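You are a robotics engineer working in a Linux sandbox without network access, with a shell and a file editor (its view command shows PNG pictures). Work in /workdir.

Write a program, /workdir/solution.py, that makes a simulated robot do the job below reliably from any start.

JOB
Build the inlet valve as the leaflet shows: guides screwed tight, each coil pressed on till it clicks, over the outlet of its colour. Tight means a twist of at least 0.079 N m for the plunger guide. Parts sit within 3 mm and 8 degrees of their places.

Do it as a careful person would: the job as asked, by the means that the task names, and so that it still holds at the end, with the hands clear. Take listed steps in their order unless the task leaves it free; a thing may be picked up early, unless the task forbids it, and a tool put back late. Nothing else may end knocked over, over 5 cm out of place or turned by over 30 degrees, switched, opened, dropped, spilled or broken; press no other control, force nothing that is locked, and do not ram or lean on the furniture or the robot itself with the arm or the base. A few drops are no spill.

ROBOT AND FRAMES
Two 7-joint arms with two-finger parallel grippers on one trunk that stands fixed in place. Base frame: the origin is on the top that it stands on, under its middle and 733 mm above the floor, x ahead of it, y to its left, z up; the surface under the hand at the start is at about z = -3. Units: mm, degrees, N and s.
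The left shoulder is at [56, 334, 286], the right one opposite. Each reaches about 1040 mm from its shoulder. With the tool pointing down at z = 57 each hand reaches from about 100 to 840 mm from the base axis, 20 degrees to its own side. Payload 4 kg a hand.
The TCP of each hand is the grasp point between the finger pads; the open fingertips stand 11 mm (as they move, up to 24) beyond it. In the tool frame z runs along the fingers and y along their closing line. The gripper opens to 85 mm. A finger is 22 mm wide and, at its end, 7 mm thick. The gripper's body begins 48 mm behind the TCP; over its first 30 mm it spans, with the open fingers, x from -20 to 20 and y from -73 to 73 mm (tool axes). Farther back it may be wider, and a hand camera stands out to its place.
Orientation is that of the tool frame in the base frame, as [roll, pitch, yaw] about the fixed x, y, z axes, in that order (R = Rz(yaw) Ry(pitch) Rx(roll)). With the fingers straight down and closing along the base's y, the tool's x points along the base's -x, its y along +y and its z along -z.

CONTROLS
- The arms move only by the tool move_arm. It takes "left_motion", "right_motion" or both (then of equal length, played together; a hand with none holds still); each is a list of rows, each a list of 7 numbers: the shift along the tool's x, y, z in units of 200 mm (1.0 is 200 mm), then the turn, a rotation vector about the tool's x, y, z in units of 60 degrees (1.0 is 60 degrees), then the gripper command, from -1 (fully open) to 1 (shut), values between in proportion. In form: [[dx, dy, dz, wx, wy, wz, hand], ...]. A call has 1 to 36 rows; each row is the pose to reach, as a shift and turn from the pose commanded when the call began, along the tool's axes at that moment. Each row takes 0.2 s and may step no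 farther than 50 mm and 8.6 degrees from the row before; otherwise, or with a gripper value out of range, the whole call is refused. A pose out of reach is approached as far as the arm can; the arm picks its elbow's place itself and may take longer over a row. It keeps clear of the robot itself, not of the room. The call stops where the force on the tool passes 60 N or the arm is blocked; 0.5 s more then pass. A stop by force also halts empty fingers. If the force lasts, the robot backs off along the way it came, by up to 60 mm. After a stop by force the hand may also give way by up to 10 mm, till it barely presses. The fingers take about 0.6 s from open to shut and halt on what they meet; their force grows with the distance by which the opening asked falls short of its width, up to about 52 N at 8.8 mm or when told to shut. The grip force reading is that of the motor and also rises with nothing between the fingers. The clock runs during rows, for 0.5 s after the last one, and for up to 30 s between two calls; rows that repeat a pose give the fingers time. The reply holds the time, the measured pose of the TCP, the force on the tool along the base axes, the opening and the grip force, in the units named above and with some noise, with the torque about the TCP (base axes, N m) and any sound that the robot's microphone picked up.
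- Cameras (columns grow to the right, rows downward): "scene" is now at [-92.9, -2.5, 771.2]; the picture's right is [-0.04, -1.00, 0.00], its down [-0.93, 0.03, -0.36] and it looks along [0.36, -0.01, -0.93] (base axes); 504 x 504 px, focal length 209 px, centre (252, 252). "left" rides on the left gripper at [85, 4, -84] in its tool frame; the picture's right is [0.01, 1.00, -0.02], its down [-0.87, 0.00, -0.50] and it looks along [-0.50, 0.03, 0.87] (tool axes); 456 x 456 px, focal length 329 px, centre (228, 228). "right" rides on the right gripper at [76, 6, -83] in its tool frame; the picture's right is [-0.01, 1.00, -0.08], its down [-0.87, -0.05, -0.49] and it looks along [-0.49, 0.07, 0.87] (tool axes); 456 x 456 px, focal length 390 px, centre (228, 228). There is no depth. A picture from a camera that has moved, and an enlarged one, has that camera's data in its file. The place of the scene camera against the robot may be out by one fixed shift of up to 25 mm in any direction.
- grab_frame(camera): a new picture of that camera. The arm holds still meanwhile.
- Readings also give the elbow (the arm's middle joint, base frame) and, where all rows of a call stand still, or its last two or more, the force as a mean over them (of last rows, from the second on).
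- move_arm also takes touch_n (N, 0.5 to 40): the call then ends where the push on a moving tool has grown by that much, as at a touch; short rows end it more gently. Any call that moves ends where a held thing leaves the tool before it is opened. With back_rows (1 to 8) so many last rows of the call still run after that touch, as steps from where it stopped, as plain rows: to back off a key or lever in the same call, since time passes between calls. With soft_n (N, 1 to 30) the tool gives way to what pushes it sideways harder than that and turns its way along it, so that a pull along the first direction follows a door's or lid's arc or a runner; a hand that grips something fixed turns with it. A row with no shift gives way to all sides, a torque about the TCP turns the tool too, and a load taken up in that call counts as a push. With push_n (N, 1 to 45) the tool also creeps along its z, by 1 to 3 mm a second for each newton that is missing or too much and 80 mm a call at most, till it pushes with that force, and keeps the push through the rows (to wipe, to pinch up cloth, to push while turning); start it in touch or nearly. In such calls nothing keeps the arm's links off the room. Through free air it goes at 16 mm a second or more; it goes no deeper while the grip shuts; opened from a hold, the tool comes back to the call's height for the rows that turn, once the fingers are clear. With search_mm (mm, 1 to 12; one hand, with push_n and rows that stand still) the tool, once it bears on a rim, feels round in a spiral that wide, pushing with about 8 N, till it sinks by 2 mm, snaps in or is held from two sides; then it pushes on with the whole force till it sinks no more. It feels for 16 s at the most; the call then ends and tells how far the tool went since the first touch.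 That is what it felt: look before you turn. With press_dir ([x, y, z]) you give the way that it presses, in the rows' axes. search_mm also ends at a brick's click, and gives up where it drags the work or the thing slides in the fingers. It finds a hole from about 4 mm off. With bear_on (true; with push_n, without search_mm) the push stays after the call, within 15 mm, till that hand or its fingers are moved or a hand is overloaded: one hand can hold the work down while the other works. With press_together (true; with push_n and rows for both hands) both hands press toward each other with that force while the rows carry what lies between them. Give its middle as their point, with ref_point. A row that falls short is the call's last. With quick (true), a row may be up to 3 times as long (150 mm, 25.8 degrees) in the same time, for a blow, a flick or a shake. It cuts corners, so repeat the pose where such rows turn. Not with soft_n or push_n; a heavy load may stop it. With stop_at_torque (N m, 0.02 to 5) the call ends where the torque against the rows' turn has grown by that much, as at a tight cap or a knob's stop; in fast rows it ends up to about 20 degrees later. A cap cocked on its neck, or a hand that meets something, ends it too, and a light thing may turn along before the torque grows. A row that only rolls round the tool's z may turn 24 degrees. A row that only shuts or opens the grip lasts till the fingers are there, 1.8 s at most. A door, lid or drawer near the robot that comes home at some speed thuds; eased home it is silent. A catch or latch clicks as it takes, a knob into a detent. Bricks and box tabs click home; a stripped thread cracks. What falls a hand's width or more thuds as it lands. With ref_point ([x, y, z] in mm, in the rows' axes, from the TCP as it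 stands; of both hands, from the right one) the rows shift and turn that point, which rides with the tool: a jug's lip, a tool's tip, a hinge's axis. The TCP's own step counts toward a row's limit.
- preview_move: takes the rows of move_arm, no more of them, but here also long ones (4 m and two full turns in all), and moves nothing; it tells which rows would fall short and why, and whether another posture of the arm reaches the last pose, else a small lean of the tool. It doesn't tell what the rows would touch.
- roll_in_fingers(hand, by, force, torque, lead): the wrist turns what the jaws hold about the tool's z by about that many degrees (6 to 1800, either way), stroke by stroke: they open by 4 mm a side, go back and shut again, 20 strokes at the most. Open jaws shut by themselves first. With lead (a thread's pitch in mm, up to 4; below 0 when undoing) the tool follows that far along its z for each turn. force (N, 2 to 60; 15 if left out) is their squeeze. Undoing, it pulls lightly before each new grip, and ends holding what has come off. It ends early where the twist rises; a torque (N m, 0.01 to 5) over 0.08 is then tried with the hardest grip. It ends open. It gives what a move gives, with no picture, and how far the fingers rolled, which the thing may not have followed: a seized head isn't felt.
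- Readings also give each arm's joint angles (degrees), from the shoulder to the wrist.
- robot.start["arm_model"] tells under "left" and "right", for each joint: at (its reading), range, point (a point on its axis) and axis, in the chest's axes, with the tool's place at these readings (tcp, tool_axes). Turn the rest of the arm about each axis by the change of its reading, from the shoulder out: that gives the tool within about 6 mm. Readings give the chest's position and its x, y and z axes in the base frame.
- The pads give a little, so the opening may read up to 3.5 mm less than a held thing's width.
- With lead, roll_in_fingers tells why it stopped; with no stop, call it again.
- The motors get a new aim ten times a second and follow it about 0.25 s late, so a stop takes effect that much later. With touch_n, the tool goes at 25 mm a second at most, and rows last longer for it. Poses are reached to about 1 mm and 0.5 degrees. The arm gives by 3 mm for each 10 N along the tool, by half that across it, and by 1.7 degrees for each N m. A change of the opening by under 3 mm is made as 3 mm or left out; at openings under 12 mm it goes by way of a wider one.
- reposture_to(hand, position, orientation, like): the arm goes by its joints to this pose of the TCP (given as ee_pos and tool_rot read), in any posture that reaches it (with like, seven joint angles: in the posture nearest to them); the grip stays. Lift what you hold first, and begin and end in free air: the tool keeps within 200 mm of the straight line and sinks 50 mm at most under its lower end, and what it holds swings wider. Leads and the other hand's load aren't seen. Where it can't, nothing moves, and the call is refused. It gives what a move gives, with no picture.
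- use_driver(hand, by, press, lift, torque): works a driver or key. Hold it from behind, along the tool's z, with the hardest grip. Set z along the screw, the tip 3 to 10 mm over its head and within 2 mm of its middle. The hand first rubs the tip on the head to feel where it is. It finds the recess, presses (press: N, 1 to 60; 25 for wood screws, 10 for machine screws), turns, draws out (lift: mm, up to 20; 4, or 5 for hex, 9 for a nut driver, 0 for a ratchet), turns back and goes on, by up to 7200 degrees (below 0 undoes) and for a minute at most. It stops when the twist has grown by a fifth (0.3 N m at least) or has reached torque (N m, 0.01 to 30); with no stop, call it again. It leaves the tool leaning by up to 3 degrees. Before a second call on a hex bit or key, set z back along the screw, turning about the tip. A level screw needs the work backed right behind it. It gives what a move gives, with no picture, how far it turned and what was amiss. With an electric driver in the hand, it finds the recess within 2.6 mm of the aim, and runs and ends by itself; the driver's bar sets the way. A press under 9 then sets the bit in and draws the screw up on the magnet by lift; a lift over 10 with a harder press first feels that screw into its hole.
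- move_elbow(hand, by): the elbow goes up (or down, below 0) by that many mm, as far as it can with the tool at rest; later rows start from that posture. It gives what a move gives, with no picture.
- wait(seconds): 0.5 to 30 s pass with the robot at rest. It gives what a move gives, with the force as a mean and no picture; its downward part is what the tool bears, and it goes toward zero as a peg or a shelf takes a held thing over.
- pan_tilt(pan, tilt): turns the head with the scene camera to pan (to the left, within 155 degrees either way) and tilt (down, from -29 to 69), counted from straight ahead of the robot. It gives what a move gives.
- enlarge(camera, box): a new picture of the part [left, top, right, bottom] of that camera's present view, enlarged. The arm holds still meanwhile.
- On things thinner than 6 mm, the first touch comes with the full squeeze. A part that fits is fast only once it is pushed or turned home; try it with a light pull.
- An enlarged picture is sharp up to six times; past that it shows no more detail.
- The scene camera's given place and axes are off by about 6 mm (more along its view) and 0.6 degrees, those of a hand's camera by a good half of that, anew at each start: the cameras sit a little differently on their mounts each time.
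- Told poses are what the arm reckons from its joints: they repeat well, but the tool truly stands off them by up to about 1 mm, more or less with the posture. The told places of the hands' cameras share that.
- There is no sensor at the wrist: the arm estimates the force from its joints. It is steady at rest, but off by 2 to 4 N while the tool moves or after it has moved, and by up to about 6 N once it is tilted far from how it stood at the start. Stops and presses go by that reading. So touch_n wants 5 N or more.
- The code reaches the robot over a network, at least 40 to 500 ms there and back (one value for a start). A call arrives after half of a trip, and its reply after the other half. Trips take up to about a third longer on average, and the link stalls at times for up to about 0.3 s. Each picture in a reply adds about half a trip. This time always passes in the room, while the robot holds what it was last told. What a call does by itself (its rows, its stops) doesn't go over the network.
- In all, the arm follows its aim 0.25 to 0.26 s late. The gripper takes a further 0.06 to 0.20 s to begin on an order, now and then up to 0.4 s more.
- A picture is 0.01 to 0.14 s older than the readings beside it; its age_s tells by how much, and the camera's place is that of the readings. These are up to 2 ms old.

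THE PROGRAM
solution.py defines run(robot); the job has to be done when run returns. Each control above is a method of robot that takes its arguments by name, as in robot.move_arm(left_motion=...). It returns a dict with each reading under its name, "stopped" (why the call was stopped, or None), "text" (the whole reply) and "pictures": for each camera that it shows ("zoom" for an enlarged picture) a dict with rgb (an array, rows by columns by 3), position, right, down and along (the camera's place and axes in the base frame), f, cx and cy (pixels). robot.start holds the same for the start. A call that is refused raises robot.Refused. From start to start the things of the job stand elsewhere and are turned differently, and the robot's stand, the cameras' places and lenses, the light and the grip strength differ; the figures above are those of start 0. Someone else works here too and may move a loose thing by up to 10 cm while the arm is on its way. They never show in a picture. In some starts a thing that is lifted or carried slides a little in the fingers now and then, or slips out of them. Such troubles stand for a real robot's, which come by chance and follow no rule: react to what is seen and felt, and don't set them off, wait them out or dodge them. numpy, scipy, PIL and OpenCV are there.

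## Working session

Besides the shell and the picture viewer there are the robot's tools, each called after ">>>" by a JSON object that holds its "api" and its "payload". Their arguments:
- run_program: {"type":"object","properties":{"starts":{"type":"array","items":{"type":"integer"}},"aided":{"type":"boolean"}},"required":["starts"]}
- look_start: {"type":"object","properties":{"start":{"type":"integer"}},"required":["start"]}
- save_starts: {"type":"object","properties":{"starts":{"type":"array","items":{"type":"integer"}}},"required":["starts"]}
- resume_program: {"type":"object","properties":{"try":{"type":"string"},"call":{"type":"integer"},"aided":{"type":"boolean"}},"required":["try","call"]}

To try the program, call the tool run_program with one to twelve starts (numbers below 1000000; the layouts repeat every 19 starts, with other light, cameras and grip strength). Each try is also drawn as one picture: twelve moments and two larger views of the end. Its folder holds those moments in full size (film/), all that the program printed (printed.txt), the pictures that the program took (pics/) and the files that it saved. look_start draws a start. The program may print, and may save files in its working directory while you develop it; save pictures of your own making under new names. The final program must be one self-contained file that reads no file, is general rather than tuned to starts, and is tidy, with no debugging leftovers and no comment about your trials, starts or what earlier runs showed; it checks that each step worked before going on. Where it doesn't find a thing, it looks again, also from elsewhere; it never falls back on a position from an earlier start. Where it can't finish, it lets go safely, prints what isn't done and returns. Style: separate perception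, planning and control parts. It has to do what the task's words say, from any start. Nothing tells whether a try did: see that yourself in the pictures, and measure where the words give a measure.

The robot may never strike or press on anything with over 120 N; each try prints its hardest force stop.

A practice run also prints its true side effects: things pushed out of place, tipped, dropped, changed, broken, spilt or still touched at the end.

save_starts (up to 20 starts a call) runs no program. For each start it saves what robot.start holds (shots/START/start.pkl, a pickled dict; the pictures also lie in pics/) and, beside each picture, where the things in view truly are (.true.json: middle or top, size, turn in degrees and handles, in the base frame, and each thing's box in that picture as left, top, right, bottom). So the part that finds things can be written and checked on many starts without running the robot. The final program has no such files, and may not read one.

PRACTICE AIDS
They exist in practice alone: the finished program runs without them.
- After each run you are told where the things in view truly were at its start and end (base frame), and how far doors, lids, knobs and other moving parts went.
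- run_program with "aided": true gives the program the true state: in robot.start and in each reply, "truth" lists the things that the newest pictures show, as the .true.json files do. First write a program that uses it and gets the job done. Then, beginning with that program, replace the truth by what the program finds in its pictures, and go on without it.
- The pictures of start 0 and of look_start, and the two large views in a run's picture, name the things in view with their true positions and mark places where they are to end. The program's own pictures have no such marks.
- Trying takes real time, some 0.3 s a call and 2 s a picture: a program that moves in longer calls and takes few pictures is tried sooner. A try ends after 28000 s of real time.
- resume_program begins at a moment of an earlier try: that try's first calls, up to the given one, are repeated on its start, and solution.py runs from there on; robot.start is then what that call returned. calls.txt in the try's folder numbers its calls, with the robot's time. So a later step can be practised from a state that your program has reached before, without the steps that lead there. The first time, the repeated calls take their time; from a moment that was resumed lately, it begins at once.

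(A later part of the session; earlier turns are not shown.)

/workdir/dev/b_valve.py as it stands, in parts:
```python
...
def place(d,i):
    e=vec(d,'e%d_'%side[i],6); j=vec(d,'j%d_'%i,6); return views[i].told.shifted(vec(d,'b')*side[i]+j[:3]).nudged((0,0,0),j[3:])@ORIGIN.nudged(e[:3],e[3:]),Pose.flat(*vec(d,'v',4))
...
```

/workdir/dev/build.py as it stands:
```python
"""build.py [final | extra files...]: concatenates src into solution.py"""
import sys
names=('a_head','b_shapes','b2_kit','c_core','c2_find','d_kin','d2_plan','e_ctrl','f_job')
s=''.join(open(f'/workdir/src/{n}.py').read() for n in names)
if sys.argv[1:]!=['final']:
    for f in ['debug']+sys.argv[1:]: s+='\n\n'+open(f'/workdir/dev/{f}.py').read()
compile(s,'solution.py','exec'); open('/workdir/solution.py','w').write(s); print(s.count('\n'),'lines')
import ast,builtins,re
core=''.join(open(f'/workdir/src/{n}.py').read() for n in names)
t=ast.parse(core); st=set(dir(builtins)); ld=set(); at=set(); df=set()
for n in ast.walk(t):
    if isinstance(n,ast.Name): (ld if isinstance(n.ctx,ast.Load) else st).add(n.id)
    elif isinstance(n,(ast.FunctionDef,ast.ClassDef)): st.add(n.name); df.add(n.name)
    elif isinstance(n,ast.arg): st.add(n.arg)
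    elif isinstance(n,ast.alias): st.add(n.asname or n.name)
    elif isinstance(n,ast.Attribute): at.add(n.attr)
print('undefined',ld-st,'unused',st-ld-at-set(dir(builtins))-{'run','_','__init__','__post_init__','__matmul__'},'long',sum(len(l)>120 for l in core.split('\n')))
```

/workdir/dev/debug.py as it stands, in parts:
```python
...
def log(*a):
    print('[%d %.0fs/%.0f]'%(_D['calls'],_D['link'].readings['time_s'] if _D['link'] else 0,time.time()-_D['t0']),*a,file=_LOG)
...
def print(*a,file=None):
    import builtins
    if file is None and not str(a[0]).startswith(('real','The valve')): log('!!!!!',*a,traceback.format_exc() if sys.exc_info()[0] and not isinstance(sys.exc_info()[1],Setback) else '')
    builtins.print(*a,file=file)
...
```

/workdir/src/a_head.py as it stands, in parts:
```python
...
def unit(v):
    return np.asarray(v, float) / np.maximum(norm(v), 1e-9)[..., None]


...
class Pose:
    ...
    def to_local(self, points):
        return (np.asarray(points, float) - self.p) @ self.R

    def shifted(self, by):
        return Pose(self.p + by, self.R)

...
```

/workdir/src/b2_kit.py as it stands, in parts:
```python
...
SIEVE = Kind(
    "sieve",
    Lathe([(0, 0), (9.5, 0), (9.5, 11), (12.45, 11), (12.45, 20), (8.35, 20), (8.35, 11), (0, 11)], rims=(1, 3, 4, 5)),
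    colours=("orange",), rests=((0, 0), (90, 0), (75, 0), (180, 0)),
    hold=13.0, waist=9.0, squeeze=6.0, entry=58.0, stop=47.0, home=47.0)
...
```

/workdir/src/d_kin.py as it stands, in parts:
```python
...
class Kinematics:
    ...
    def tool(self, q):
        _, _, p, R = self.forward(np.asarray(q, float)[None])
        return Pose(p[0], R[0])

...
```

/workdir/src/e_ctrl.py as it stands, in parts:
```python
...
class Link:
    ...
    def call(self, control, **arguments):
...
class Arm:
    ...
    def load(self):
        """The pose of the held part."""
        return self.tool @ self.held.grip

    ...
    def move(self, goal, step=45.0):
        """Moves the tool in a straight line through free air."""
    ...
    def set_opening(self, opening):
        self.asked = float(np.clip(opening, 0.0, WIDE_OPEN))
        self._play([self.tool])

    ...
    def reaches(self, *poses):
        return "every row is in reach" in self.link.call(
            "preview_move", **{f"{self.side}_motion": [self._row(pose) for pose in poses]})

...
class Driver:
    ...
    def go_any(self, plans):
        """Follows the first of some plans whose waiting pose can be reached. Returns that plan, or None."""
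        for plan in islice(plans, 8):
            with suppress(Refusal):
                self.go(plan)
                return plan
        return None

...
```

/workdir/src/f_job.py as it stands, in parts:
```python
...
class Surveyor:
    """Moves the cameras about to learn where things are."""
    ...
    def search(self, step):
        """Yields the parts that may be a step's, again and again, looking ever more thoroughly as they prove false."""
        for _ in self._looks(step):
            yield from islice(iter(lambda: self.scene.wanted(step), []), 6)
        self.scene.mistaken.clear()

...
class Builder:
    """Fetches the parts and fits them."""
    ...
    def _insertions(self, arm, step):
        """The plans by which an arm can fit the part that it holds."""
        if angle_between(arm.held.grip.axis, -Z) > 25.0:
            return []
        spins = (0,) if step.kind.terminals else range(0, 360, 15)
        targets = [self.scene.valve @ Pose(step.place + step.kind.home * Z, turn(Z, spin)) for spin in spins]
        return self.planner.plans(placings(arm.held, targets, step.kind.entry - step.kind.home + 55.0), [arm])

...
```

```bash
cd /workdir && python3 - <<'EOF'
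import glob,json,collections,pickle
c=collections.Counter(); st=set()
for f in glob.glob('shots/*/pics/*scene*.true.json'):
    d=json.load(open(f)); st.add(f.split('/')[1])
    for t in (d if isinstance(d,list) else d.get('things',d.get('truth'))):
        c[t['name'],round(t.get('tilt',-1)/5)*5]+=1
print(len(st)); print(sorted(c.items()))
EOF
grep -h '!!!!!' runs/03[0-7]_*/log.txt | sed -E 's/.*outlet: //; s/.*inlet: //' | sort | uniq -c | sort -rn; grep -l 'slipped' runs/03*/log.txt; cat dev/p13.py | head -40
```

```text
31
[(('blue valve coil', 0), 31), (('green valve coil', 0), 31), (('inlet sieve', 0), 30), (('inlet valve leaflet', 0), 31), (('plunger guide', 100), 1), (('plunger guide', 105), 92), (('red valve coil', 0), 30), (('steel plunger', 0), 39), (('valve diaphragm', 0), 40)]
     11 there is no spot to put the part down
      4 the coil is no longer where it was seen 
      2 the left hand fell short: stopped in row 3 (left hand): the held thing left the tool; the commanded pose is now the measured one
      2 the coil did not click
      2 no guide was found
      1 there is no free way for the right arm
      1 the grip on the diaphragm failed 
      1 the grip on the coil failed 
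      1 the diaphragm is no longer where it was seen 
      1 the diaphragm is no longer where it was seen
      1 the coil slipped out of the fingers 
      1 the coil slipped out of the fingers
      1 the coil is no longer where it was seen
      1 no coil was found 
      1 [8 1150s/12] !!!!! 5 [275.4, 7.9, 110.9] [-5.5, 5.4, 41.3] 15.6 4.5 None None
      1 [788 1449s/1097] !!!!! real 1097 s
      1 [788 1449s/1097] !!!!! Not done: guide over the green outlet, coil over the red outlet, coil over the blue outlet, coil over the green outlet, sieve in the inlet.
      1 [7 1148s/10] !!!!! 4 [275.3, 7.9, 110.9] [-4.6, 5.5, 35.0] 15.6 4.4 None None
      1 [648 1164s/983] !!!!! real 983 s
      1 [648 1164s/983] !!!!! The valve is built.
      1 [616 1212s/1008] !!!!! real 1008 s
      1 [616 1212s/1008] !!!!! The valve is built.
      1 [610 1131s/904] !!!!! real 904 s
      1 [610 1131s/904] !!!!! The valve is built.
      1 [6 1146s/9] !!!!! 3 [275.3, 8.0, 111.0] [-4.0, 3.8, 28.8] 15.2 3.1 None None
      1 [548 1143s/954] !!!!! Not done: sieve in the inlet.
      1 [4 1143s/6] !!!!! 2 [275.4, 7.7, 111.0] [-3.4, 2.1, 20.4] 18.4 1.8 None None
      1 [3 1141s/4] !!!!! 1 [275.4, 7.7, 111.0] [-2.5, 1.9, 13.8] 18.1 0.7 None None
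      1 [2 1138s/3] !!!!! 0 [275.4, 8.1, 111.1] [-1.4, -0.5, 6.8] 18.1 0.1 None None
      1 [1301 2756s/1846] !!!!! dev limit Traceback (most recent call last):
      1 [10 1152s/15] !!!!! 6 [274.9, 8.0, 109.6] [-5.2, 8.4, 47.0] 16.3 6.3 snap None
runs/032_start5/log.txt
runs/035_start12/log.txt
def run(robot):
    link=Link(robot); 
    import pickle
    link.readings.setdefault('arm_model',pickle.load(open('/workdir/data/m99.pkl','rb'))['arm_model'])
    A=Arm(link,'left'); A.asked=17.5; _D['verbose']=1
    z0=A.tool.p[2]
    for i in range(9):
        T=A.tool
        r=link.call('move_arm',left_motion=[[0,0,k*0.6/200,0,0,0,1-2*A.asked/85] for k in (1,2,3,4,5,5,5)])
        print(i,r['left_ee_pos'],r['left_wrist_force'],r['left_opening'],r['left_grip_force'],r.get('heard'),r['stopped'])
        if i in (2,5): 
            cv2.imwrite('z%d.png'%i,link.picture('left')['rgb'][...,::-1])
        if r['stopped'] or r.get('heard'): break
```

```bash
cd /workdir && cat > dev/drop.py <<'EOF'
# practice only: opens the hand on the way once for each kind of part, to exercise the search and re-grasp code
_ins=Builder._insert; _gone=set()
def _ins2(self,arm,step):
    rng=np.random.default_rng(int(abs(self.scene.valve.p[0])*100)+len(_gone))
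    if step.kind.name not in _gone and (step.kind is SIEVE or step.place[1]==0):
        _gone.add(step.kind.name)
        if rng.random()<0.5:
            was=arm.tool.p; self.driver.go_any(self._insertions(arm,step))
            goal=arm.tool.shifted(unit((was-arm.tool.p)*(1,1,0))*rng.uniform(15,90))
            if arm.reaches(goal): arm.move(goal)
        log('!!!!! TEST RELEASE',step.kind.name,self.scene.valve.to_local(arm.load.p).round())
        arm.set_opening(arm.held.width+5)
    return _ins(self,arm,step)
Builder._insert=_ins2
_sv=Surveyor.survey
def _sv2(self):
    _sv(self); log('truth',[(t['name'][-9:],self.scene.valve.to_local(t['centre']).round().tolist(),t['tilt']) for t in self.link.call('grab_frame',camera='scene')['truth'] if 8<t['tilt'] and not 100<t['tilt']<106])
Surveyor.survey=_sv2
EOF
sed -i 's/>1300:/>1700:/' dev/debug.py; python3 dev/build.py drop
```

```text
2415 lines
undefined {'refusal', 'setback'} unused set() long 0
```

>>> {"api": "run_program", "payload": {"starts": [60,63,68,95], "aided": true}}

```text
start 60: the program ran to its end; ended at 2010 s after 1048 calls; force stops 0; side effects: none; picture: runs/038_start60/film.png
truly, at the start (base frame, mm): steel plunger middle [393.0, 130.0, 13.0], turned -136.0 degrees; valve diaphragm middle [521.0, 167.0, 3.0], turned -8.0 degrees; steel plunger middle [361.0, 99.0, 13.0], turned -136.0 degrees; steel plunger middle [328.0, 68.0, 13.0], turned -136.0 degrees; inlet sieve middle [436.0, 196.0, 6.0], turned 125.0 degrees; plunger guide middle [325.0, -65.0, 8.0], turned 66.0 degrees; plunger guide middle [406.0, -37.0, 8.0], turned -110.0 degrees; blue valve coil middle [63.0, -224.0, 9.0], turned 90.0 degrees; plunger guide middle [134.0, 13.0, 8.0], turned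 -156.0 degrees; green valve coil middle [196.0, -237.0, 9.0], turned 52.0 degrees; inlet valve leaflet middle [355.0, -355.0, 128.0], turned -134.0 degrees
truly, at the end (base frame, mm): inlet sieve middle [231.0, -105.0, 53.0], turned 79.0 degrees; plunger guide middle [154.0, -101.0, 62.0], turned 116.0 degrees; red valve coil middle [231.0, -31.0, 70.0], turned -135.0 degrees; plunger guide middle [229.0, -28.0, 62.0], turned 166.0 degrees; blue valve coil middle [194.0, -67.0, 70.0], turned -136.0 degrees; plunger guide middle [192.0, -65.0, 62.0], turned -71.0 degrees; green valve coil middle [156.0, -103.0, 70.0], turned -137.0 degrees
diaphragm over the blue outlet: the diaphragm slipped out of the fingers
diaphragm over the green outlet: the diaphragm is not seen between the fingers
plunger over the blue outlet: the plunger slipped out of the fingers
guide over the blue outlet: the guide slipped out of the fingers
coil over the blue outlet: the coil slipped out of the fingers
coil over the green outlet: the coil slipped out of the fingers
sieve in the inlet: the sieve slipped out of the fingers
The valve is built.
real 1571 s

start 63: the program ran to its end; ended at 1559 s after 853 calls; force stops 0; side effects: none; picture: runs/038_start63/film.png
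truly, at the start (base frame, mm): inlet sieve middle [233.0, -101.0, 8.0], turned 41.0 degrees; plunger guide middle [85.0, 57.0, 9.0], turned -158.0 degrees; red valve coil middle [156.0, -230.0, 11.0], turned -64.0 degrees; plunger guide middle [164.0, 278.0, 9.0], turned -120.0 degrees; blue valve coil middle [192.0, 172.0, 11.0], turned -127.0 degrees; plunger guide middle [78.0, 179.0, 9.0], turned -158.0 degrees; green valve coil middle [307.0, -162.0, 11.0], turned 24.0 degrees; inlet valve leaflet middle [468.0, 40.0, 130.0], turned -81.0 degrees
truly, at the end (base frame, mm): inlet sieve middle [239.0, 27.0, 55.0], turned 69.0 degrees; plunger guide middle [197.0, -36.0, 64.0], turned 105.0 degrees; red valve coil middle [176.0, 66.0, 72.0], turned -77.0 degrees; plunger guide middle [185.0, 15.0, 64.0], turned 45.0 degrees; blue valve coil middle [188.0, 15.0, 72.0], turned -77.0 degrees; plunger guide middle [173.0, 65.0, 64.0], turned 89.0 degrees; green valve coil middle [200.0, -35.0, 72.0], turned -77.0 degrees
diaphragm over the blue outlet: the diaphragm slipped out of the fingers
plunger over the blue outlet: the plunger slipped out of the fingers
guide over the blue outlet: the guide slipped out of the fingers
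coil over the blue outlet: the coil slipped out of the fingers
sieve in the inlet: the sieve slipped out of the fingers
The valve is built.
real 1288 s

start 68: the program ran to its end; ended at 666 s after 359 calls; force stops 0; side effects: none; picture: runs/038_start68/film.png
truly, at the start (base frame, mm): valve diaphragm middle [417.0, 159.0, 6.0], turned -171.0 degrees; inlet sieve middle [132.0, -224.0, 9.0], turned -110.0 degrees; plunger guide middle [412.0, 19.0, 11.0], turned -150.0 degrees; red valve coil middle [72.0, -66.0, 12.0], turned -140.0 degrees; plunger guide middle [190.0, 334.0, 11.0], turned 62.0 degrees; blue valve coil middle [310.0, 129.0, 12.0], turned 127.0 degrees; plunger guide middle [339.0, 314.0, 11.0], turned 91.0 degrees; green valve coil middle [250.0, -249.0, 12.0], turned 49.0 degrees; inlet valve leaflet middle [586.0, -51.0, 132.0], turned -85.0 degrees
truly, at the end (base frame, mm): valve diaphragm middle [41.0, -71.0, 6.0], turned 177.0 degrees; inlet sieve middle [132.0, -224.0, 9.0], turned -110.0 degrees; plunger guide middle [412.0, 19.0, 11.0], turned -150.0 degrees; red valve coil middle [68.0, -67.0, 12.0], turned -140.0 degrees; plunger guide middle [190.0, 334.0, 11.0], turned 62.0 degrees; blue valve coil middle [310.0, 129.0, 12.0], turned 127.0 degrees; plunger guide middle [339.0, 314.0, 11.0], turned 91.0 degrees; green valve coil middle [250.0, -249.0, 12.0], turned 49.0 degrees
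diaphragm over the blue outlet: the diaphragm slipped out of the fingers
diaphragm over the green outlet: the fingers met something beside the diaphragm
diaphragm over the green outlet: the fingers met something beside the diaphragm
diaphragm over the green outlet: the fingers met something beside the diaphragm
diaphragm over the green outlet: the fingers met something beside the diaphragm
diaphragm over the green outlet: the fingers met something beside the diaphragm
diaphragm over the green outlet: the fingers met something beside the diaphragm
diaphragm over the green outlet: the fingers met something beside the diaphragm
diaphragm over the green outlet: the fingers met something beside the diaphragm
diaphragm over the green outlet: the fingers met something beside the diaphragm
diaphragm over the green outlet: the fingers met something beside the diaphragm
diaphragm over the green outlet: the fingers met something beside the diaphragm
diaphragm over the green outlet: the diaphragm is no longer where it was seen
Not done: diaphragm over the green outlet, plunger over the red outlet, plunger over the blue outlet, plunger over the green outlet, guide over the red outlet, guide over the blue outlet, guide over the green outlet, coil over the red outlet, coil over the blue outlet, coil over the green outlet, sieve in the inlet.
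real 527 s

start 95: the program ran to its end; ended at 1708 s after 951 calls; force stops 0; side effects: none; picture: runs/038_start95/film.png
truly, at the start (base frame, mm): steel plunger middle [391.0, 269.0, 14.0], turned -92.0 degrees; steel plunger middle [390.0, 224.0, 14.0], turned -92.0 degrees; valve diaphragm middle [396.0, -134.0, 4.0], turned 44.0 degrees; steel plunger middle [388.0, 179.0, 14.0], turned -92.0 degrees; inlet sieve middle [184.0, -342.0, 7.0], turned -42.0 degrees; plunger guide middle [472.0, 163.0, 9.0], turned 116.0 degrees; red valve coil middle [207.0, -181.0, 10.0], turned -19.0 degrees; plunger guide middle [471.0, 398.0, 9.0], turned 136.0 degrees; blue valve coil middle [278.0, -85.0, 10.0], turned -53.0 degrees; plunger guide middle [548.0, 244.0, 9.0], turned 128.0 degrees; green valve coil middle [508.0, -16.0, 10.0], turned -87.0 degrees; inlet valve leaflet middle [688.0, -100.0, 129.0], turned -98.0 degrees
truly, at the end (base frame, mm): inlet sieve middle [439.0, -13.0, 54.0], turned -177.0 degrees; plunger guide middle [384.0, 41.0, 63.0], turned 151.0 degrees; red valve coil middle [387.0, 41.0, 71.0], turned -92.0 degrees; plunger guide middle [383.0, -11.0, 63.0], turned 65.0 degrees; blue valve coil middle [386.0, -11.0, 71.0], turned -92.0 degrees; plunger guide middle [381.0, -63.0, 63.0], turned 135.0 degrees; green valve coil middle [384.0, -63.0, 71.0], turned -92.0 degrees
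diaphragm over the blue outlet: the diaphragm slipped out of the fingers
plunger over the blue outlet: the plunger slipped out of the fingers
plunger over the green outlet: the grip on the plunger failed
guide over the blue outlet: the guide slipped out of the fingers
coil over the blue outlet: the coil slipped out of the fingers
sieve in the inlet: the sieve slipped out of the fingers
The valve is built.
real 1379 s
```

```bash
cd /workdir && cat > dev/s.sh <<'EOF'
awk -v a=$2 -v b=$3 '{n=substr($1,2)+0} n>=a&&n<=b' /workdir/runs/$1/log.txt | grep -v ' route ' | sed -E 's/^\[([0-9]+) [^]]*\]/\1/; s/ +/ /g; s/\[ /[/g; s/ q \[.*//; s/ \[\]$//' | cut -c1-${W:-160}; echo
EOF
grep -h -E 'TEST|\] truth' runs/038_*/log.txt | sed -E 's/^\[([0-9]+) [^]]*\]/\1/; s/\.0//g; s/ +/ /g' | cut -c1-140; bash dev/s.sh 038_start68 160 250
```

```text
134 !!!!! TEST RELEASE diaphragm [ 64. 397. 109.]
154 truth []
315 !!!!! TEST RELEASE plunger [ 1. 190. 115.]
334 truth []
484 !!!!! TEST RELEASE guide [ 19. 66. 127.]
503 truth [('ger guide', [22, 175, 13], 97)]
627 truth []
742 !!!!! TEST RELEASE coil [ 32. -172. 106.]
762 truth [('alve coil', [162, -162, 15], 90)]
857 truth [('alve coil', [187, -145, 15], 90)]
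953 !!!!! TEST RELEASE sieve [ 37. 87. 113.]
972 truth [('let sieve', [52, 87, 27], 73)]
165 !!!!! TEST RELEASE diaphragm [134. 2. 109.]
183 truth []
287 !!!!! TEST RELEASE plunger [ 8. 173. 113.]
306 truth []
490 !!!!! TEST RELEASE guide [ 59. -31. 126.]
509 truth []
671 !!!!! TEST RELEASE coil [ 39. 153. 110.]
690 truth [('alve coil', [52, 198, 14], 90)]
794 !!!!! TEST RELEASE sieve [ 47. -35. 113.]
813 truth []
136 !!!!! TEST RELEASE diaphragm [-67. -5. 105.]
155 truth []
139 !!!!! TEST RELEASE diaphragm [ 10. -69. 106.]
158 truth []
265 !!!!! TEST RELEASE plunger [ -1. 64. 114.]
284 truth [('l plunger', [2, 151, 3], 90)]
517 !!!!! TEST RELEASE guide [ 16. 14. 173.]
535 truth []
733 !!!!! TEST RELEASE coil [-21. -17. 143.]
752 truth [('l plunger', [1, -51, 65], 180)]
873 !!!!! TEST RELEASE sieve [ 12. -66. 112.]
892 truth []
161 found p(256,218)0.97 cb/90(305,127)0.72 d(192,65)1.05 s/90(78,-66)0.44 d025_find
162 rest diap 0.88 d [-0.2 -0. -0. ] rot [-0. 0. 0.] ERR [-0.2 -0.7 -0.5] tilt 0/0 d026_rest
162 go right [188. 65. 31.] tilt 0 yaw -0 cost 0.8/3.5 open 25.6
167 last diap 0.84 d [-0.2 0.1 -0. ] rot [-0. 0. -0.] ERR [-0.4 -0.6 -0.5] tilt 0/0 d027_last
170 took right diaphragm o 7.2 gf 15.9 grip [-3.49 0.31 7.08]
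172 go right [261. -15. 76.] tilt 0 yaw -28 cost 0.0/2.3 open 19.6
176 held diap 0.60 d [-0.1 -0.5 -0. ] rot [-0. 0.2 -0. ] ERR [0.4 -0.8 0.4] tilt 1/0 d028_held
177 place [0.22 -0.01 -0. ]
180 move_arm r [261.4, -14.3, 76.2] F [0.8, -0.8, 0.1] o 7.2 touch
180 let go o 7.2 at [0.18 -0.06 45.7 ]
183 seat diap 0.76 d [-0.1 -0.1 0. ] rot [-0.1 0.1 -0. ] ERR [-0.3 -0.6 -0.5] tilt 0/0 d029_seat
183 examined diaphragm over the blue outlet 46.00002457138544
183 ===== diaphragm over the green outlet
183 go left [62. -77. 27.] tilt 27 yaw 165 cost 5.0/32.4 open 30.14
192 found cr(71,-65)0.74 d030_find
193 rest diap 0.45 d [-0. -0.2 0. ] rot [-0. -0.1 -5. ] ERR [-0.8 -0.1 -0.6] tilt 104/103 d031_rest
193 go left [36. -85. 95.] tilt 15 yaw 80 cost 0.6/0.9 open 85.0
196 rest diap 0.64 d [-0.2 -0.4 -0. ] rot [0. 0. -3.7] ERR [-0.9 -0.3 -0.6] tilt 104/103 d032_rest
196 go left [61. -78. 27.] tilt 27 yaw 161 cost 5.0/31.5 open 30.14
201 last diap 0.46 d [-0.4 0. -0. ] rot [-0. -0. 1.4] ERR [-1.3 -0.2 -0.6] tilt 104/103 d033_last
202 move_arm l [71.8, -82.9, 50.1] F [-1.3, 3.7, 2.9] o 30.4 touch
202 !!!!! diaphragm over the green outlet: the fingers met something beside the diaphragm 
203 ===== diaphragm over the green outlet
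203 go left [61. -78. 27.] tilt 27 yaw -19 cost 5.0/32.5 open 30.14
208 found cr(68,-63)0.94 d/103(40,-70)0.96 d034_find
209 rest diap 0.60 d [0.2 -0.3 -0. ] rot [-0. -0.1 -4.6] ERR [-0.5 -0. -0.6] tilt 104/103 d035_rest
209 go left [61. -78. 27.] tilt 27 yaw -20 cost 5.0/30.8 open 30.14
214 last diap 0.52 d [-0.3 -0.3 -0. ] rot [-0. -0. 0.2] ERR [-0.8 -0.3 -0.6] tilt 104/103 d036_last
215 move_arm l [71.0, -83.4, 50.3] F [0.9, 3.1, 1.1] o 30.1 touch
215 !!!!! diaphragm over the green outlet: the fingers met something beside the diaphragm 
216 ===== diaphragm over the green outlet
216 go left [61. -79. 27.] tilt 27 yaw -20 cost 5.0/34.8 open 30.14
220 found cr(66,-64)0.91 d/103(40,-71)0.93 d037_find
221 rest diap 0.63 d [0.2 0.2 -0. ] rot [-0. -0.1 -4.6] ERR [-0.8 -0.3 -0.6] tilt 104/103 d038_rest
221 go left [61. -79. 27.] tilt 27 yaw -20 cost 5.0/34.7 open 30.14
226 last diap 0.52 d [0.1 0.1 -0. ] rot [0. 0. 0.1] ERR [-0.7 -0.1 -0.6] tilt 104/103 d039_last
227 move_arm l [71.7, -82.6, 50.4] F [-0.3, 3.6, 1.0] o 30.8 touch
227 !!!!! diaphragm over the green outlet: the fingers met something beside the diaphragm 
228 ===== diaphragm over the green outlet
228 go left [61. -79. 27.] tilt 27 yaw 160 cost 5.0/35.9 open 30.14
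233 found cr(68,-66)0.75 d040_find
234 rest diap 0.45 d [0.2 -0. 0. ] rot [-0.1 -0.1 -0.8] ERR [-0.5 -0.2 -0.6] tilt 104/103 d041_rest
234 go left [36. -85. 95.] tilt 15 yaw 80 cost 0.6/0.9 open 85.0
237 rest diap 0.61 d [-0.3 -0.1 -0. ] rot [-0. -0. 0.6] ERR [-1. -0.3 -0.6] tilt 104/103 d042_rest
237 go left [61. -78. 27.] tilt 27 yaw 161 cost 5.0/35.6 open 30.14
242 last diap 0.41 d [-0. -0. -0.] rot [-0. -0.1 0. ] ERR [-1. -0.3 -0.6] tilt 104/103 d043_last
243 move_arm l [71.1, -82.7, 50.4] F [0.2, 4.2, 0.1] o 30.1 touch
243 !!!!! diaphragm over the green outlet: the fingers met something beside the diaphragm 
244 ===== diaphragm over the green outlet
244 go left [61. -78. 27.] tilt 27 yaw 161 cost 5.0/39.4 open 30.14
248 found cr(68,-66)0.72 d044_find
249 rest diap 0.48 d [-0.1 0.2 -0. ] rot [-0. -0.1 1.5] ERR [-1.1 -0.1 -0.6] tilt 104/103 d045_rest
249 go left [36. -85. 95.] tilt 15 yaw 80 cost 0.6/0.9 open 85.0
```

```bash
cd /workdir && bash dev/s.sh 038_start95 310 420 | grep -v -E '^[0-9]+ (place|sock)'; cat dev/show.py
```

```text
312 last plun 0.80 d [-0.7 -0.3 -0. ] rot [-0.1 -0.1 0. ] ERR [-0.1 -1. -0.1] tilt 0/0 d059_last
315 took left plunger o 5.9 gf 87.1 grip [-0.15 0.33 15.13]
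317 go left [383. -12. 89.] tilt 0 yaw 73 cost 0.0/0.1 open 14.2
321 held plun 0.69 d [-0.2 -0.7 0. ] rot [-0. -0. -0.] ERR [-0. -0.1 0.2] tilt 1/0 d060_held
326 move_arm l [382.3, -11.9, 87.4] F [-0.5, -0.9, 2.7] o 5.9 touch
326 let go o 5.9 at [0.26 -0.23 50.9 ]
329 seat plun 0.75 d [0.3 0. -0. ] rot [-0. 0.1 0. ] ERR [-0.1 -0.5 -0.1] tilt 0/0 d062_seat
329 examined plunger over the blue outlet 52.00001109167346
329 ===== plunger over the green outlet
329 go left [391. 127. 22.] tilt 0 yaw 90 cost 0.0/0.1 open 20.2
333 found p(390,208)0.75 p(392,249)0.68 g/103(471,162)0.97 p(390,130)0.78 p(390,137)0.50 d063_find
334 rest plun 0.13 d [0.8 -0. -0. ] rot [-0. 0.1 0. ] ERR [0.9 -9. 9.9] tilt 90/0 d064_rest
334 go left [377. 120. 114.] tilt 15 yaw 20 cost 0.6/0.8 open 85.0
337 rest plun 0.12 d [1.7 -0.5 -0. ] rot [0.1 0. -0. ] ERR [1.8 -9.5 9.9] tilt 90/0 d065_rest
337 free plun 0.33 d [-1.6 9.3 -10.3] rot [-89.7 2.5 -0.9] ERR [0.2 -0.2 -0.3] tilt 90/90 d066_free
337 go left [423. 109. 107.] tilt 30 yaw 140 cost 1.6/2.2 open 85.0
340 rest plun 0.15 d [-2.4 1.2 0. ] rot [-0. 0. -0.] ERR [-2.3 -7.7 9.9] tilt 90/0 d067_rest
340 free plun 0.20 d [3.7 7.6 -11. ] rot [-80. 1.7 -2.7] ERR [1.3 -0.1 -1.1] tilt 90/80 d068_free
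340 go left [390. 209. 40.] tilt 0 yaw 105 cost 0.0/0.3 open 20.2
343 found p(390,173)0.78 p(390,155)0.75 g/103(472,162)0.94 p/90(390,137)0.74 d069_find
344 rest plun 0.23 d [1.1 7. -0. ] rot [-0. -0. -0.] ERR [1.5 76.5 13.9] tilt 90/0 d070_rest
344 go left [391. 174. 40.] tilt 0 yaw 90 cost 0.0/0.8 open 20.2
347 found p(389,171)0.75 p(390,213)0.71 g/103(471,162)0.94 p/90(390,138)0.77 d071_find
348 rest plun 0.21 d [-0.1 0.3 0. ] rot [0. 0. 0.] ERR [-1. 32.8 13.9] tilt 90/0 d072_rest
348 go left [391. 126. 22.] tilt 0 yaw 90 cost 0.0/0.1 open 20.2
351 found p(389,167)0.71 p(390,208)0.66 g/103(471,163)0.96 p(390,130)0.75 p/90(391,138)0.49 d073_find
352 rest plun 0.53 d [-0.9 -0.7 0. ] rot [0. 0. -2.3] ERR [0.4 -0.7 -0.1] tilt 90/90 d074_rest
352 go left [379. 142. 91.] tilt 15 yaw 20 cost 0.6/1.1 open 85.0
355 rest plun 0.43 d [-1.1 -0.4 0. ] rot [0. 0. -2.3] ERR [0.2 -0.4 -0.1] tilt 90/90 d075_rest
355 free plun 0.39 d [0.8 0.7 -1. ] rot [-10.6 4.9 176.7] ERR [1. 0.3 -1.1] tilt 90/87 d076_free
355 go left [424. 131. 84.] tilt 30 yaw 140 cost 1.7/2.3 open 85.0
358 rest plun 0.47 d [-1.1 -1. -0. ] rot [0. -0. -2.4] ERR [0.2 -1. -0.1] tilt 90/90 d077_rest
358 free plun 0.41 d [0.1 0.1 0.1] rot [-0. -0.1 -179.8] ERR [0.3 -0.9 0. ] tilt 90/90 d078_free
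358 go left [390. 126. 22.] tilt 0 yaw 88 cost 0.0/0.3 open 20.2
363 last plun 0.58 d [-0.3 0.6 0. ] rot [0. -0. 0.] ERR [0.1 -0.1 -0.1] tilt 90/90 d079_last
366 move_arm l [389.4, 125.8, 22.9] F [-0.8, -0.8, 0.1] o 0.0 stopped in row 1 (left hand): the held thing left the tool; the commanded pose is now the measured
366 let go o 0.0 at [2.2 137.6 2.97]
367 !!!!! plunger over the green outlet: the grip on the plunger failed 
368 ===== plunger over the green outlet
368 go left [390. 127. 22.] tilt 0 yaw 88 cost 0.0/0.1 open 20.2
372 found p(388,167)0.70 g/103(471,162)0.96 p/90(426,136)0.79 d080_find
373 rest plun 0.12 d [4.3 -1. 0. ] rot [0. -0. 0.7] ERR [-31.6 -0.1 -0.1] tilt 90/90 d081_rest
373 go left [426. 125. 22.] tilt 0 yaw 90 cost 0.0/0.1 open 20.2
376 found p(393,208)0.68 p(391,167)0.68 g/103(471,163)0.98 s/90(398,41)0.37 p/90(426,137)0.79 s/90(396,0)0.37 p/90(565,222)0.63 d082_find
377 rest plun 0.58 d [-0.5 -0.5 0. ] rot [0. 0. -2.5] ERR [-0.3 -1. -0.1] tilt 90/90 d083_rest
377 go left [413. 141. 91.] tilt 15 yaw 20 cost 0.6/0.9 open 85.0
380 rest plun 0.42 d [-0.3 -0.2 -0. ] rot [0. -0. -2.3] ERR [-0.1 -0.6 -0.1] tilt 90/90 d084_rest
380 free plun 0.40 d [-0.2 -0.3 0.2] rot [0.6 -3.7 -0. ] ERR [-0.3 -1. 0.1] tilt 90/89 d085_free
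380 go left [459. 130. 84.] tilt 30 yaw 140 cost 1.6/2.3 open 85.0
383 rest plun 0.53 d [0.5 -0.4 -0. ] rot [0. 0. -3.4] ERR [0.7 -0.8 -0.1] tilt 90/90 d086_rest
383 free plun 0.38 d [-0.9 0.5 -0.9] rot [-5.2 -0.1 -179. ] ERR [-0.2 -0.3 -1. ] tilt 90/90 d087_free
383 go left [425. 125. 22.] tilt 0 yaw 87 cost 0.0/0.3 open 20.2
388 last plun 0.50 d [0.1 0.4 0. ] rot [0. -0. 0.] ERR [-0.2 -0.6 -0.1] tilt 90/90 d088_last
391 took left plunger o 5.9 gf 87.8 grip [1.31 -0.89 -2.24]
393 go left [401. 13. 188.] tilt 40 yaw -90 cost 4.3/5.2 open 14.2
394 REFUSED reposture_to was refused: it found no way there; nothing moved
400 held plun 0.66 d [-0.8 1.1 -0. ] rot [0. -0.4 0.4] ERR [-0.5 -0.3 -0.4] tilt 130/50 d089_held
400 go right [401. -30. 196.] tilt 50 yaw 20 cost 0.0/2.2 open 20.2
406 two plun 0.64 d [-0.5 -0.5 -0.4] rot [-0.6 0.3 0.4] ERR [-0.8 -0.6 0.2] tilt 130/49 d090_two
406 go right [400. -31. 195.] tilt 49 yaw 21 cost 0.0/1.4 open 20.2
413 took right plunger o 5.9 gf 88.2 grip [0.51 -0.13 14.92]
413 let go o 5.9 at [17.35 11.41 172.74]
417 go right [381. -63. 88.] tilt 0 yaw 73 cost 0.0/0.5 open 14.2

"""show.py run cols k [-n] nums...: last view of each dump with (or -n without) overlay"""
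exec(open('/workdir/dev/env.py').read())
run,cols,k=sys.argv[1],int(sys.argv[2]),float(sys.argv[3]); ims=[]; ov=True; allv=False
for a in sys.argv[4:]:
    if a=='-n': ov=False; continue
    if a=='-o': ov=True; continue
    if a=='-a': allv=not allv; continue
    if '_' in a: run=a; continue
    f=glob.glob(f'/workdir/runs/{run}/d{int(a):03d}_*.pkl')[0]; d=load(f)
    for v in (d['views'] if allv else d['views'][-1:]):
        kk=k*456/v.size[0]
        ims.append(label(draw(v,d.get('items',[]) if ov else [],kk,gamma=0.6,sp=6),os.path.basename(f)[:-4]))
sheet(ims,cols)
```

```bash
cd /workdir && python3 dev/show.py 038_start95 4 0.7 -n 75 77 79 84 86 88 90 -o 86
```

```text
(no output)
```

View /workdir/dev/m.png

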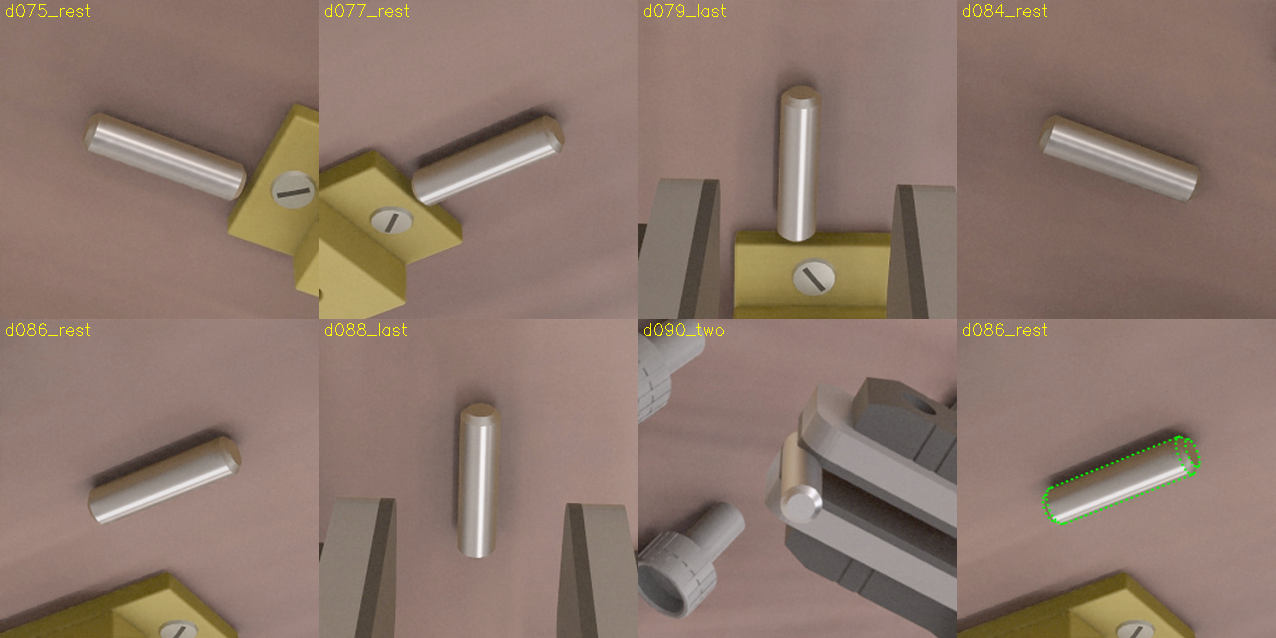

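```bash
cd /workdir && python3 - <<'EOF'
import glob,re
for f in sorted(glob.glob('runs/03[1-8]_*/log.txt')):
    prev=None; out=[]
    for l in open(f):
        m=re.search(r'\] go .* cost ([\d.]+)/([\d.]+) ',l)
        if m: prev=(float(m[1]),float(m[2]))
        m=re.search(r'^\[(\d+).*\] last (\w+)',l)
        if m and prev[1]-prev[0]>12: out.append((m[1],m[2],prev))
    if out: print(f,out[:4])
EOF
bash dev/s.sh 038_start60 183 262 | grep -v -E '^[0-9]+ (place|sock|go)'; bash dev/s.sh 038_start60 590 640 | grep -v -E '^[0-9]+ (place|sock)';  bash dev/s.sh 038_start60 820 880 | grep -v -E '^[0-9]+ (place|sock)'
```

```text
runs/038_start68/log.txt [('201', 'diap', (5.0, 31.5)), ('214', 'diap', (5.0, 30.8)), ('226', 'diap', (5.0, 34.7)), ('242', 'diap', (5.0, 35.6))]
183 seat diap 0.76 d [-0. 0.2 0. ] rot [0. -0.2 -0. ] ERR [0.5 0.3 -0.9] tilt 0/0 d029_seat
183 examined diaphragm over the blue outlet 46.00005268999799
183 ===== diaphragm over the green outlet
187 found s(435,197)1.07 d/103(506,150)0.97 p/90(399,118)0.38 p/90(367,97)0.45 d030_find
188 rest diap 0.45 d [0.4 0.4 -0. ] rot [0.1 -0. -3.5] ERR [-0.4 1.8 -1. ] tilt 104/103 d031_rest
191 rest diap 0.45 d [0.2 0. -0. ] rot [0. -0. -3.1] ERR [-0.5 1.3 -1. ] tilt 104/103 d032_rest
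191 free diap 0.54 d [0.1 0.3 -0.2] rot [0.7 -0.5 -0.6] ERR [-0.4 1.6 -1.2] tilt 104/104 d033_free
194 rest diap 0.63 d [0.4 0.2 0. ] rot [-0. 0. -2.8] ERR [-0.4 1.5 -1. ] tilt 104/103 d034_rest
199 last diap 0.74 d [0.3 -0.1 -0. ] rot [0. -0. -0.9] ERR [-0.1 1.4 -1. ] tilt 104/103 d035_last
202 took left diaphragm o 10.9 gf 17.6 grip [5.43 -0.2 -5.11]
209 held diap 0.77 d [0.2 0.3 0. ] rot [0. -0.2 -0.1] ERR [-0.9 0.3 0.4] tilt 50/50 d036_held
215 two diap 0.31 d [0. 0.1 0.7] rot [0.4 0.2 0.3] ERR [-0.3 0.6 -0.2] tilt 50/50 d037_two
215 !!!!! diaphragm over the green outlet: the diaphragm is not seen between the fingers 
222 move_arm l [361.0, -0.6, 23.6] F [-0.4, -1.3, 0.9] o 10.9 touch
222 let go o 10.9 at [71.46 164.25 8.43]
224 ===== diaphragm over the green outlet
228 found p(360,99)0.97 p(328,68)0.82 p(392,131)0.71 p(308,56)0.65 g/103(406,-35)0.94 g/103(326,-63)0.80 d/103(353,4)0.87 d038_find
229 rest diap 0.71 d [0.3 -0.4 -0. ] rot [0. 0.1 -2.7] ERR [0.8 1.2 -1. ] tilt 104/103 d039_rest
234 last diap 0.75 d [0.3 -0.4 0. ] rot [-0. -0. 0.1] ERR [1.1 0.9 -1. ] tilt 104/103 d040_last
237 took left diaphragm o 10.9 gf 17.5 grip [6.11 0.52 -5.27]
243 held diap 0.77 d [-0.2 -0.9 0. ] rot [0. -0.2 -0.1] ERR [-1.2 -0.2 0.6] tilt 51/51 d041_held
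248 two diap 0.34 d [-0.2 0.1 1. ] rot [1.3 0.4 0.5] ERR [-0. 0.7 -1.2] tilt 51/52 d042_two
255 took right diaphragm o 5.9 gf 74.2 grip [0.09 0.03 7.48]
255 let go o 8.6 at [98.75 192.35 175.38]

591 took right guide o 14.0 gf 73.8 grip [0.34 0.29 25.83]
591 let go o 28.1 at [99.6 194.74 174.5 ]
595 go right [155. -100. 88.] tilt 0 yaw 164 cost 0.0/3.6 open 22.5
599 held guid 0.66 d [-0.2 -0.3 0. ] rot [-0.2 -0.5 -0. ] ERR [-0.5 -0.6 1.6] tilt 1/1 d096_held
603 move_arm r [154.5, -100.2, 95.2] F [-2.1, 2.2, 2.5] o 14.0 touch
604 move_arm r {'push_n': 8.0, 'search_mm': 2.5} [153.9, -100.2, 91.0] F [-1.6, 2.0, 1.7] o 14.0 stopped in row 5 (right hand): it sank and bears again, or is h
605 held guid 0.65 d [-0.1 0.1 0. ] rot [-0.1 0.3 -0. ] ERR [-0. -1.1 1.9] tilt 0/0 d097_held
605 let go o 14.0 at [-0.92 -52.48 44.98]
608 roll_in_fingers r [154.4, -100.6, 89.8] F [-0.3, 2.5, 0.3] o 20.7 the twist at the wrist rose to the torque asked for {'fingers rolled': 719.0, 'strokes': 7
610 seat guid 0.67 d [-0.2 -0. -0. ] rot [-0.1 0.1 0. ] ERR [1. 0.9 -0.8] tilt 0/0 d098_seat
610 examined guide over the green outlet 43.00005346963617
610 ===== coil over the red outlet
626 found p/90(-230,-564)0.44 cg(199,-239)0.94 cb(66,-223)0.94 s(436,198)1.02 p/90(437,616)0.37 p/90(423,642)0.48 d099_find
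627 truth
627 go left [-32. -91. 173.] tilt 15 yaw 140 cost 0.6/1.9 open 85.0
635 found cr(-93,-37)0.95 d100_find
635 go left [-82. -75. 131.] tilt 15 yaw 100 cost 0.6/1.2 open 85.0
638 found cr(-91,-36)0.95 d101_find
639 rest coil 0.70 d [-1. -0.5 0. ] rot [0.6 -0.6 -8.8] ERR [1.5 0.2 -0.9] tilt 0/1 d102_rest
639 go left [-107. -35. 23.] tilt 46 yaw -10 cost 11.5/13.9 open 44.8

828 found cg(211,-234)1.03 d124_find
829 rest coil 0.82 d [-0. -0.1 0. ] rot [-0.1 -0.1 -2.2] ERR [1.3 0.9 -0.9] tilt 0/0 d125_rest
829 go left [212. -235. 29.] tilt 0 yaw 148 cost 0.0/0.0 open 44.8
834 last coil 0.80 d [-0.6 -0.1 -0. ] rot [0.2 -0.1 -0.1] ERR [0.7 0.8 -0.9] tilt 0/0 d126_last
837 took left coil o 30.0 gf 83.8 grip [0.64 0.62 10.44]
839 move_arm l [211.4, -234.4, 138.7] F [-0.5, -0.1, -0.8] o 20.7 stopped in row 4 (left hand): the held thing left the tool; the commanded pose is now the meas
839 !!!!! coil over the green outlet: the coil slipped out of the fingers 
856 found p/90(-231,-562)0.44 p/90(-217,-577)0.35 cg/90(222,-296)0.93 s(436,198)1.02 d/103(421,638)0.47 d127_find
857 truth [('alve coil', [187.0, -145.0, 15.0], 90)]
857 ===== coil over the green outlet
857 go left [211. -285. 24.] tilt 0 yaw 135 cost 0.0/4.2 open 44.8
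865 found cg/90(221,-295)0.81 p/90(179,-184)0.63 d/103(165,-177)0.51 p/90(227,-314)0.40 d128_find
866 rest coil 0.65 d [-0.4 -0.4 -0. ] rot [-0. -0. 5.2] ERR [2.4 2.7 -0.1] tilt 90/90 d129_rest
866 go left [209. -286. 24.] tilt 0 yaw 140 cost 0.0/3.2 open 44.8
871 last coil 0.68 d [-0.3 0.2 0. ] rot [0.1 0.1 0. ] ERR [2.1 2.8 -0.1] tilt 90/90 d130_last
874 took left coil o 30.4 gf 71.8 grip [3.5 -0.63 -9.25]
876 go left [399. 12. 179.] tilt 40 yaw 90 cost 4.3/5.3 open 38.8
```

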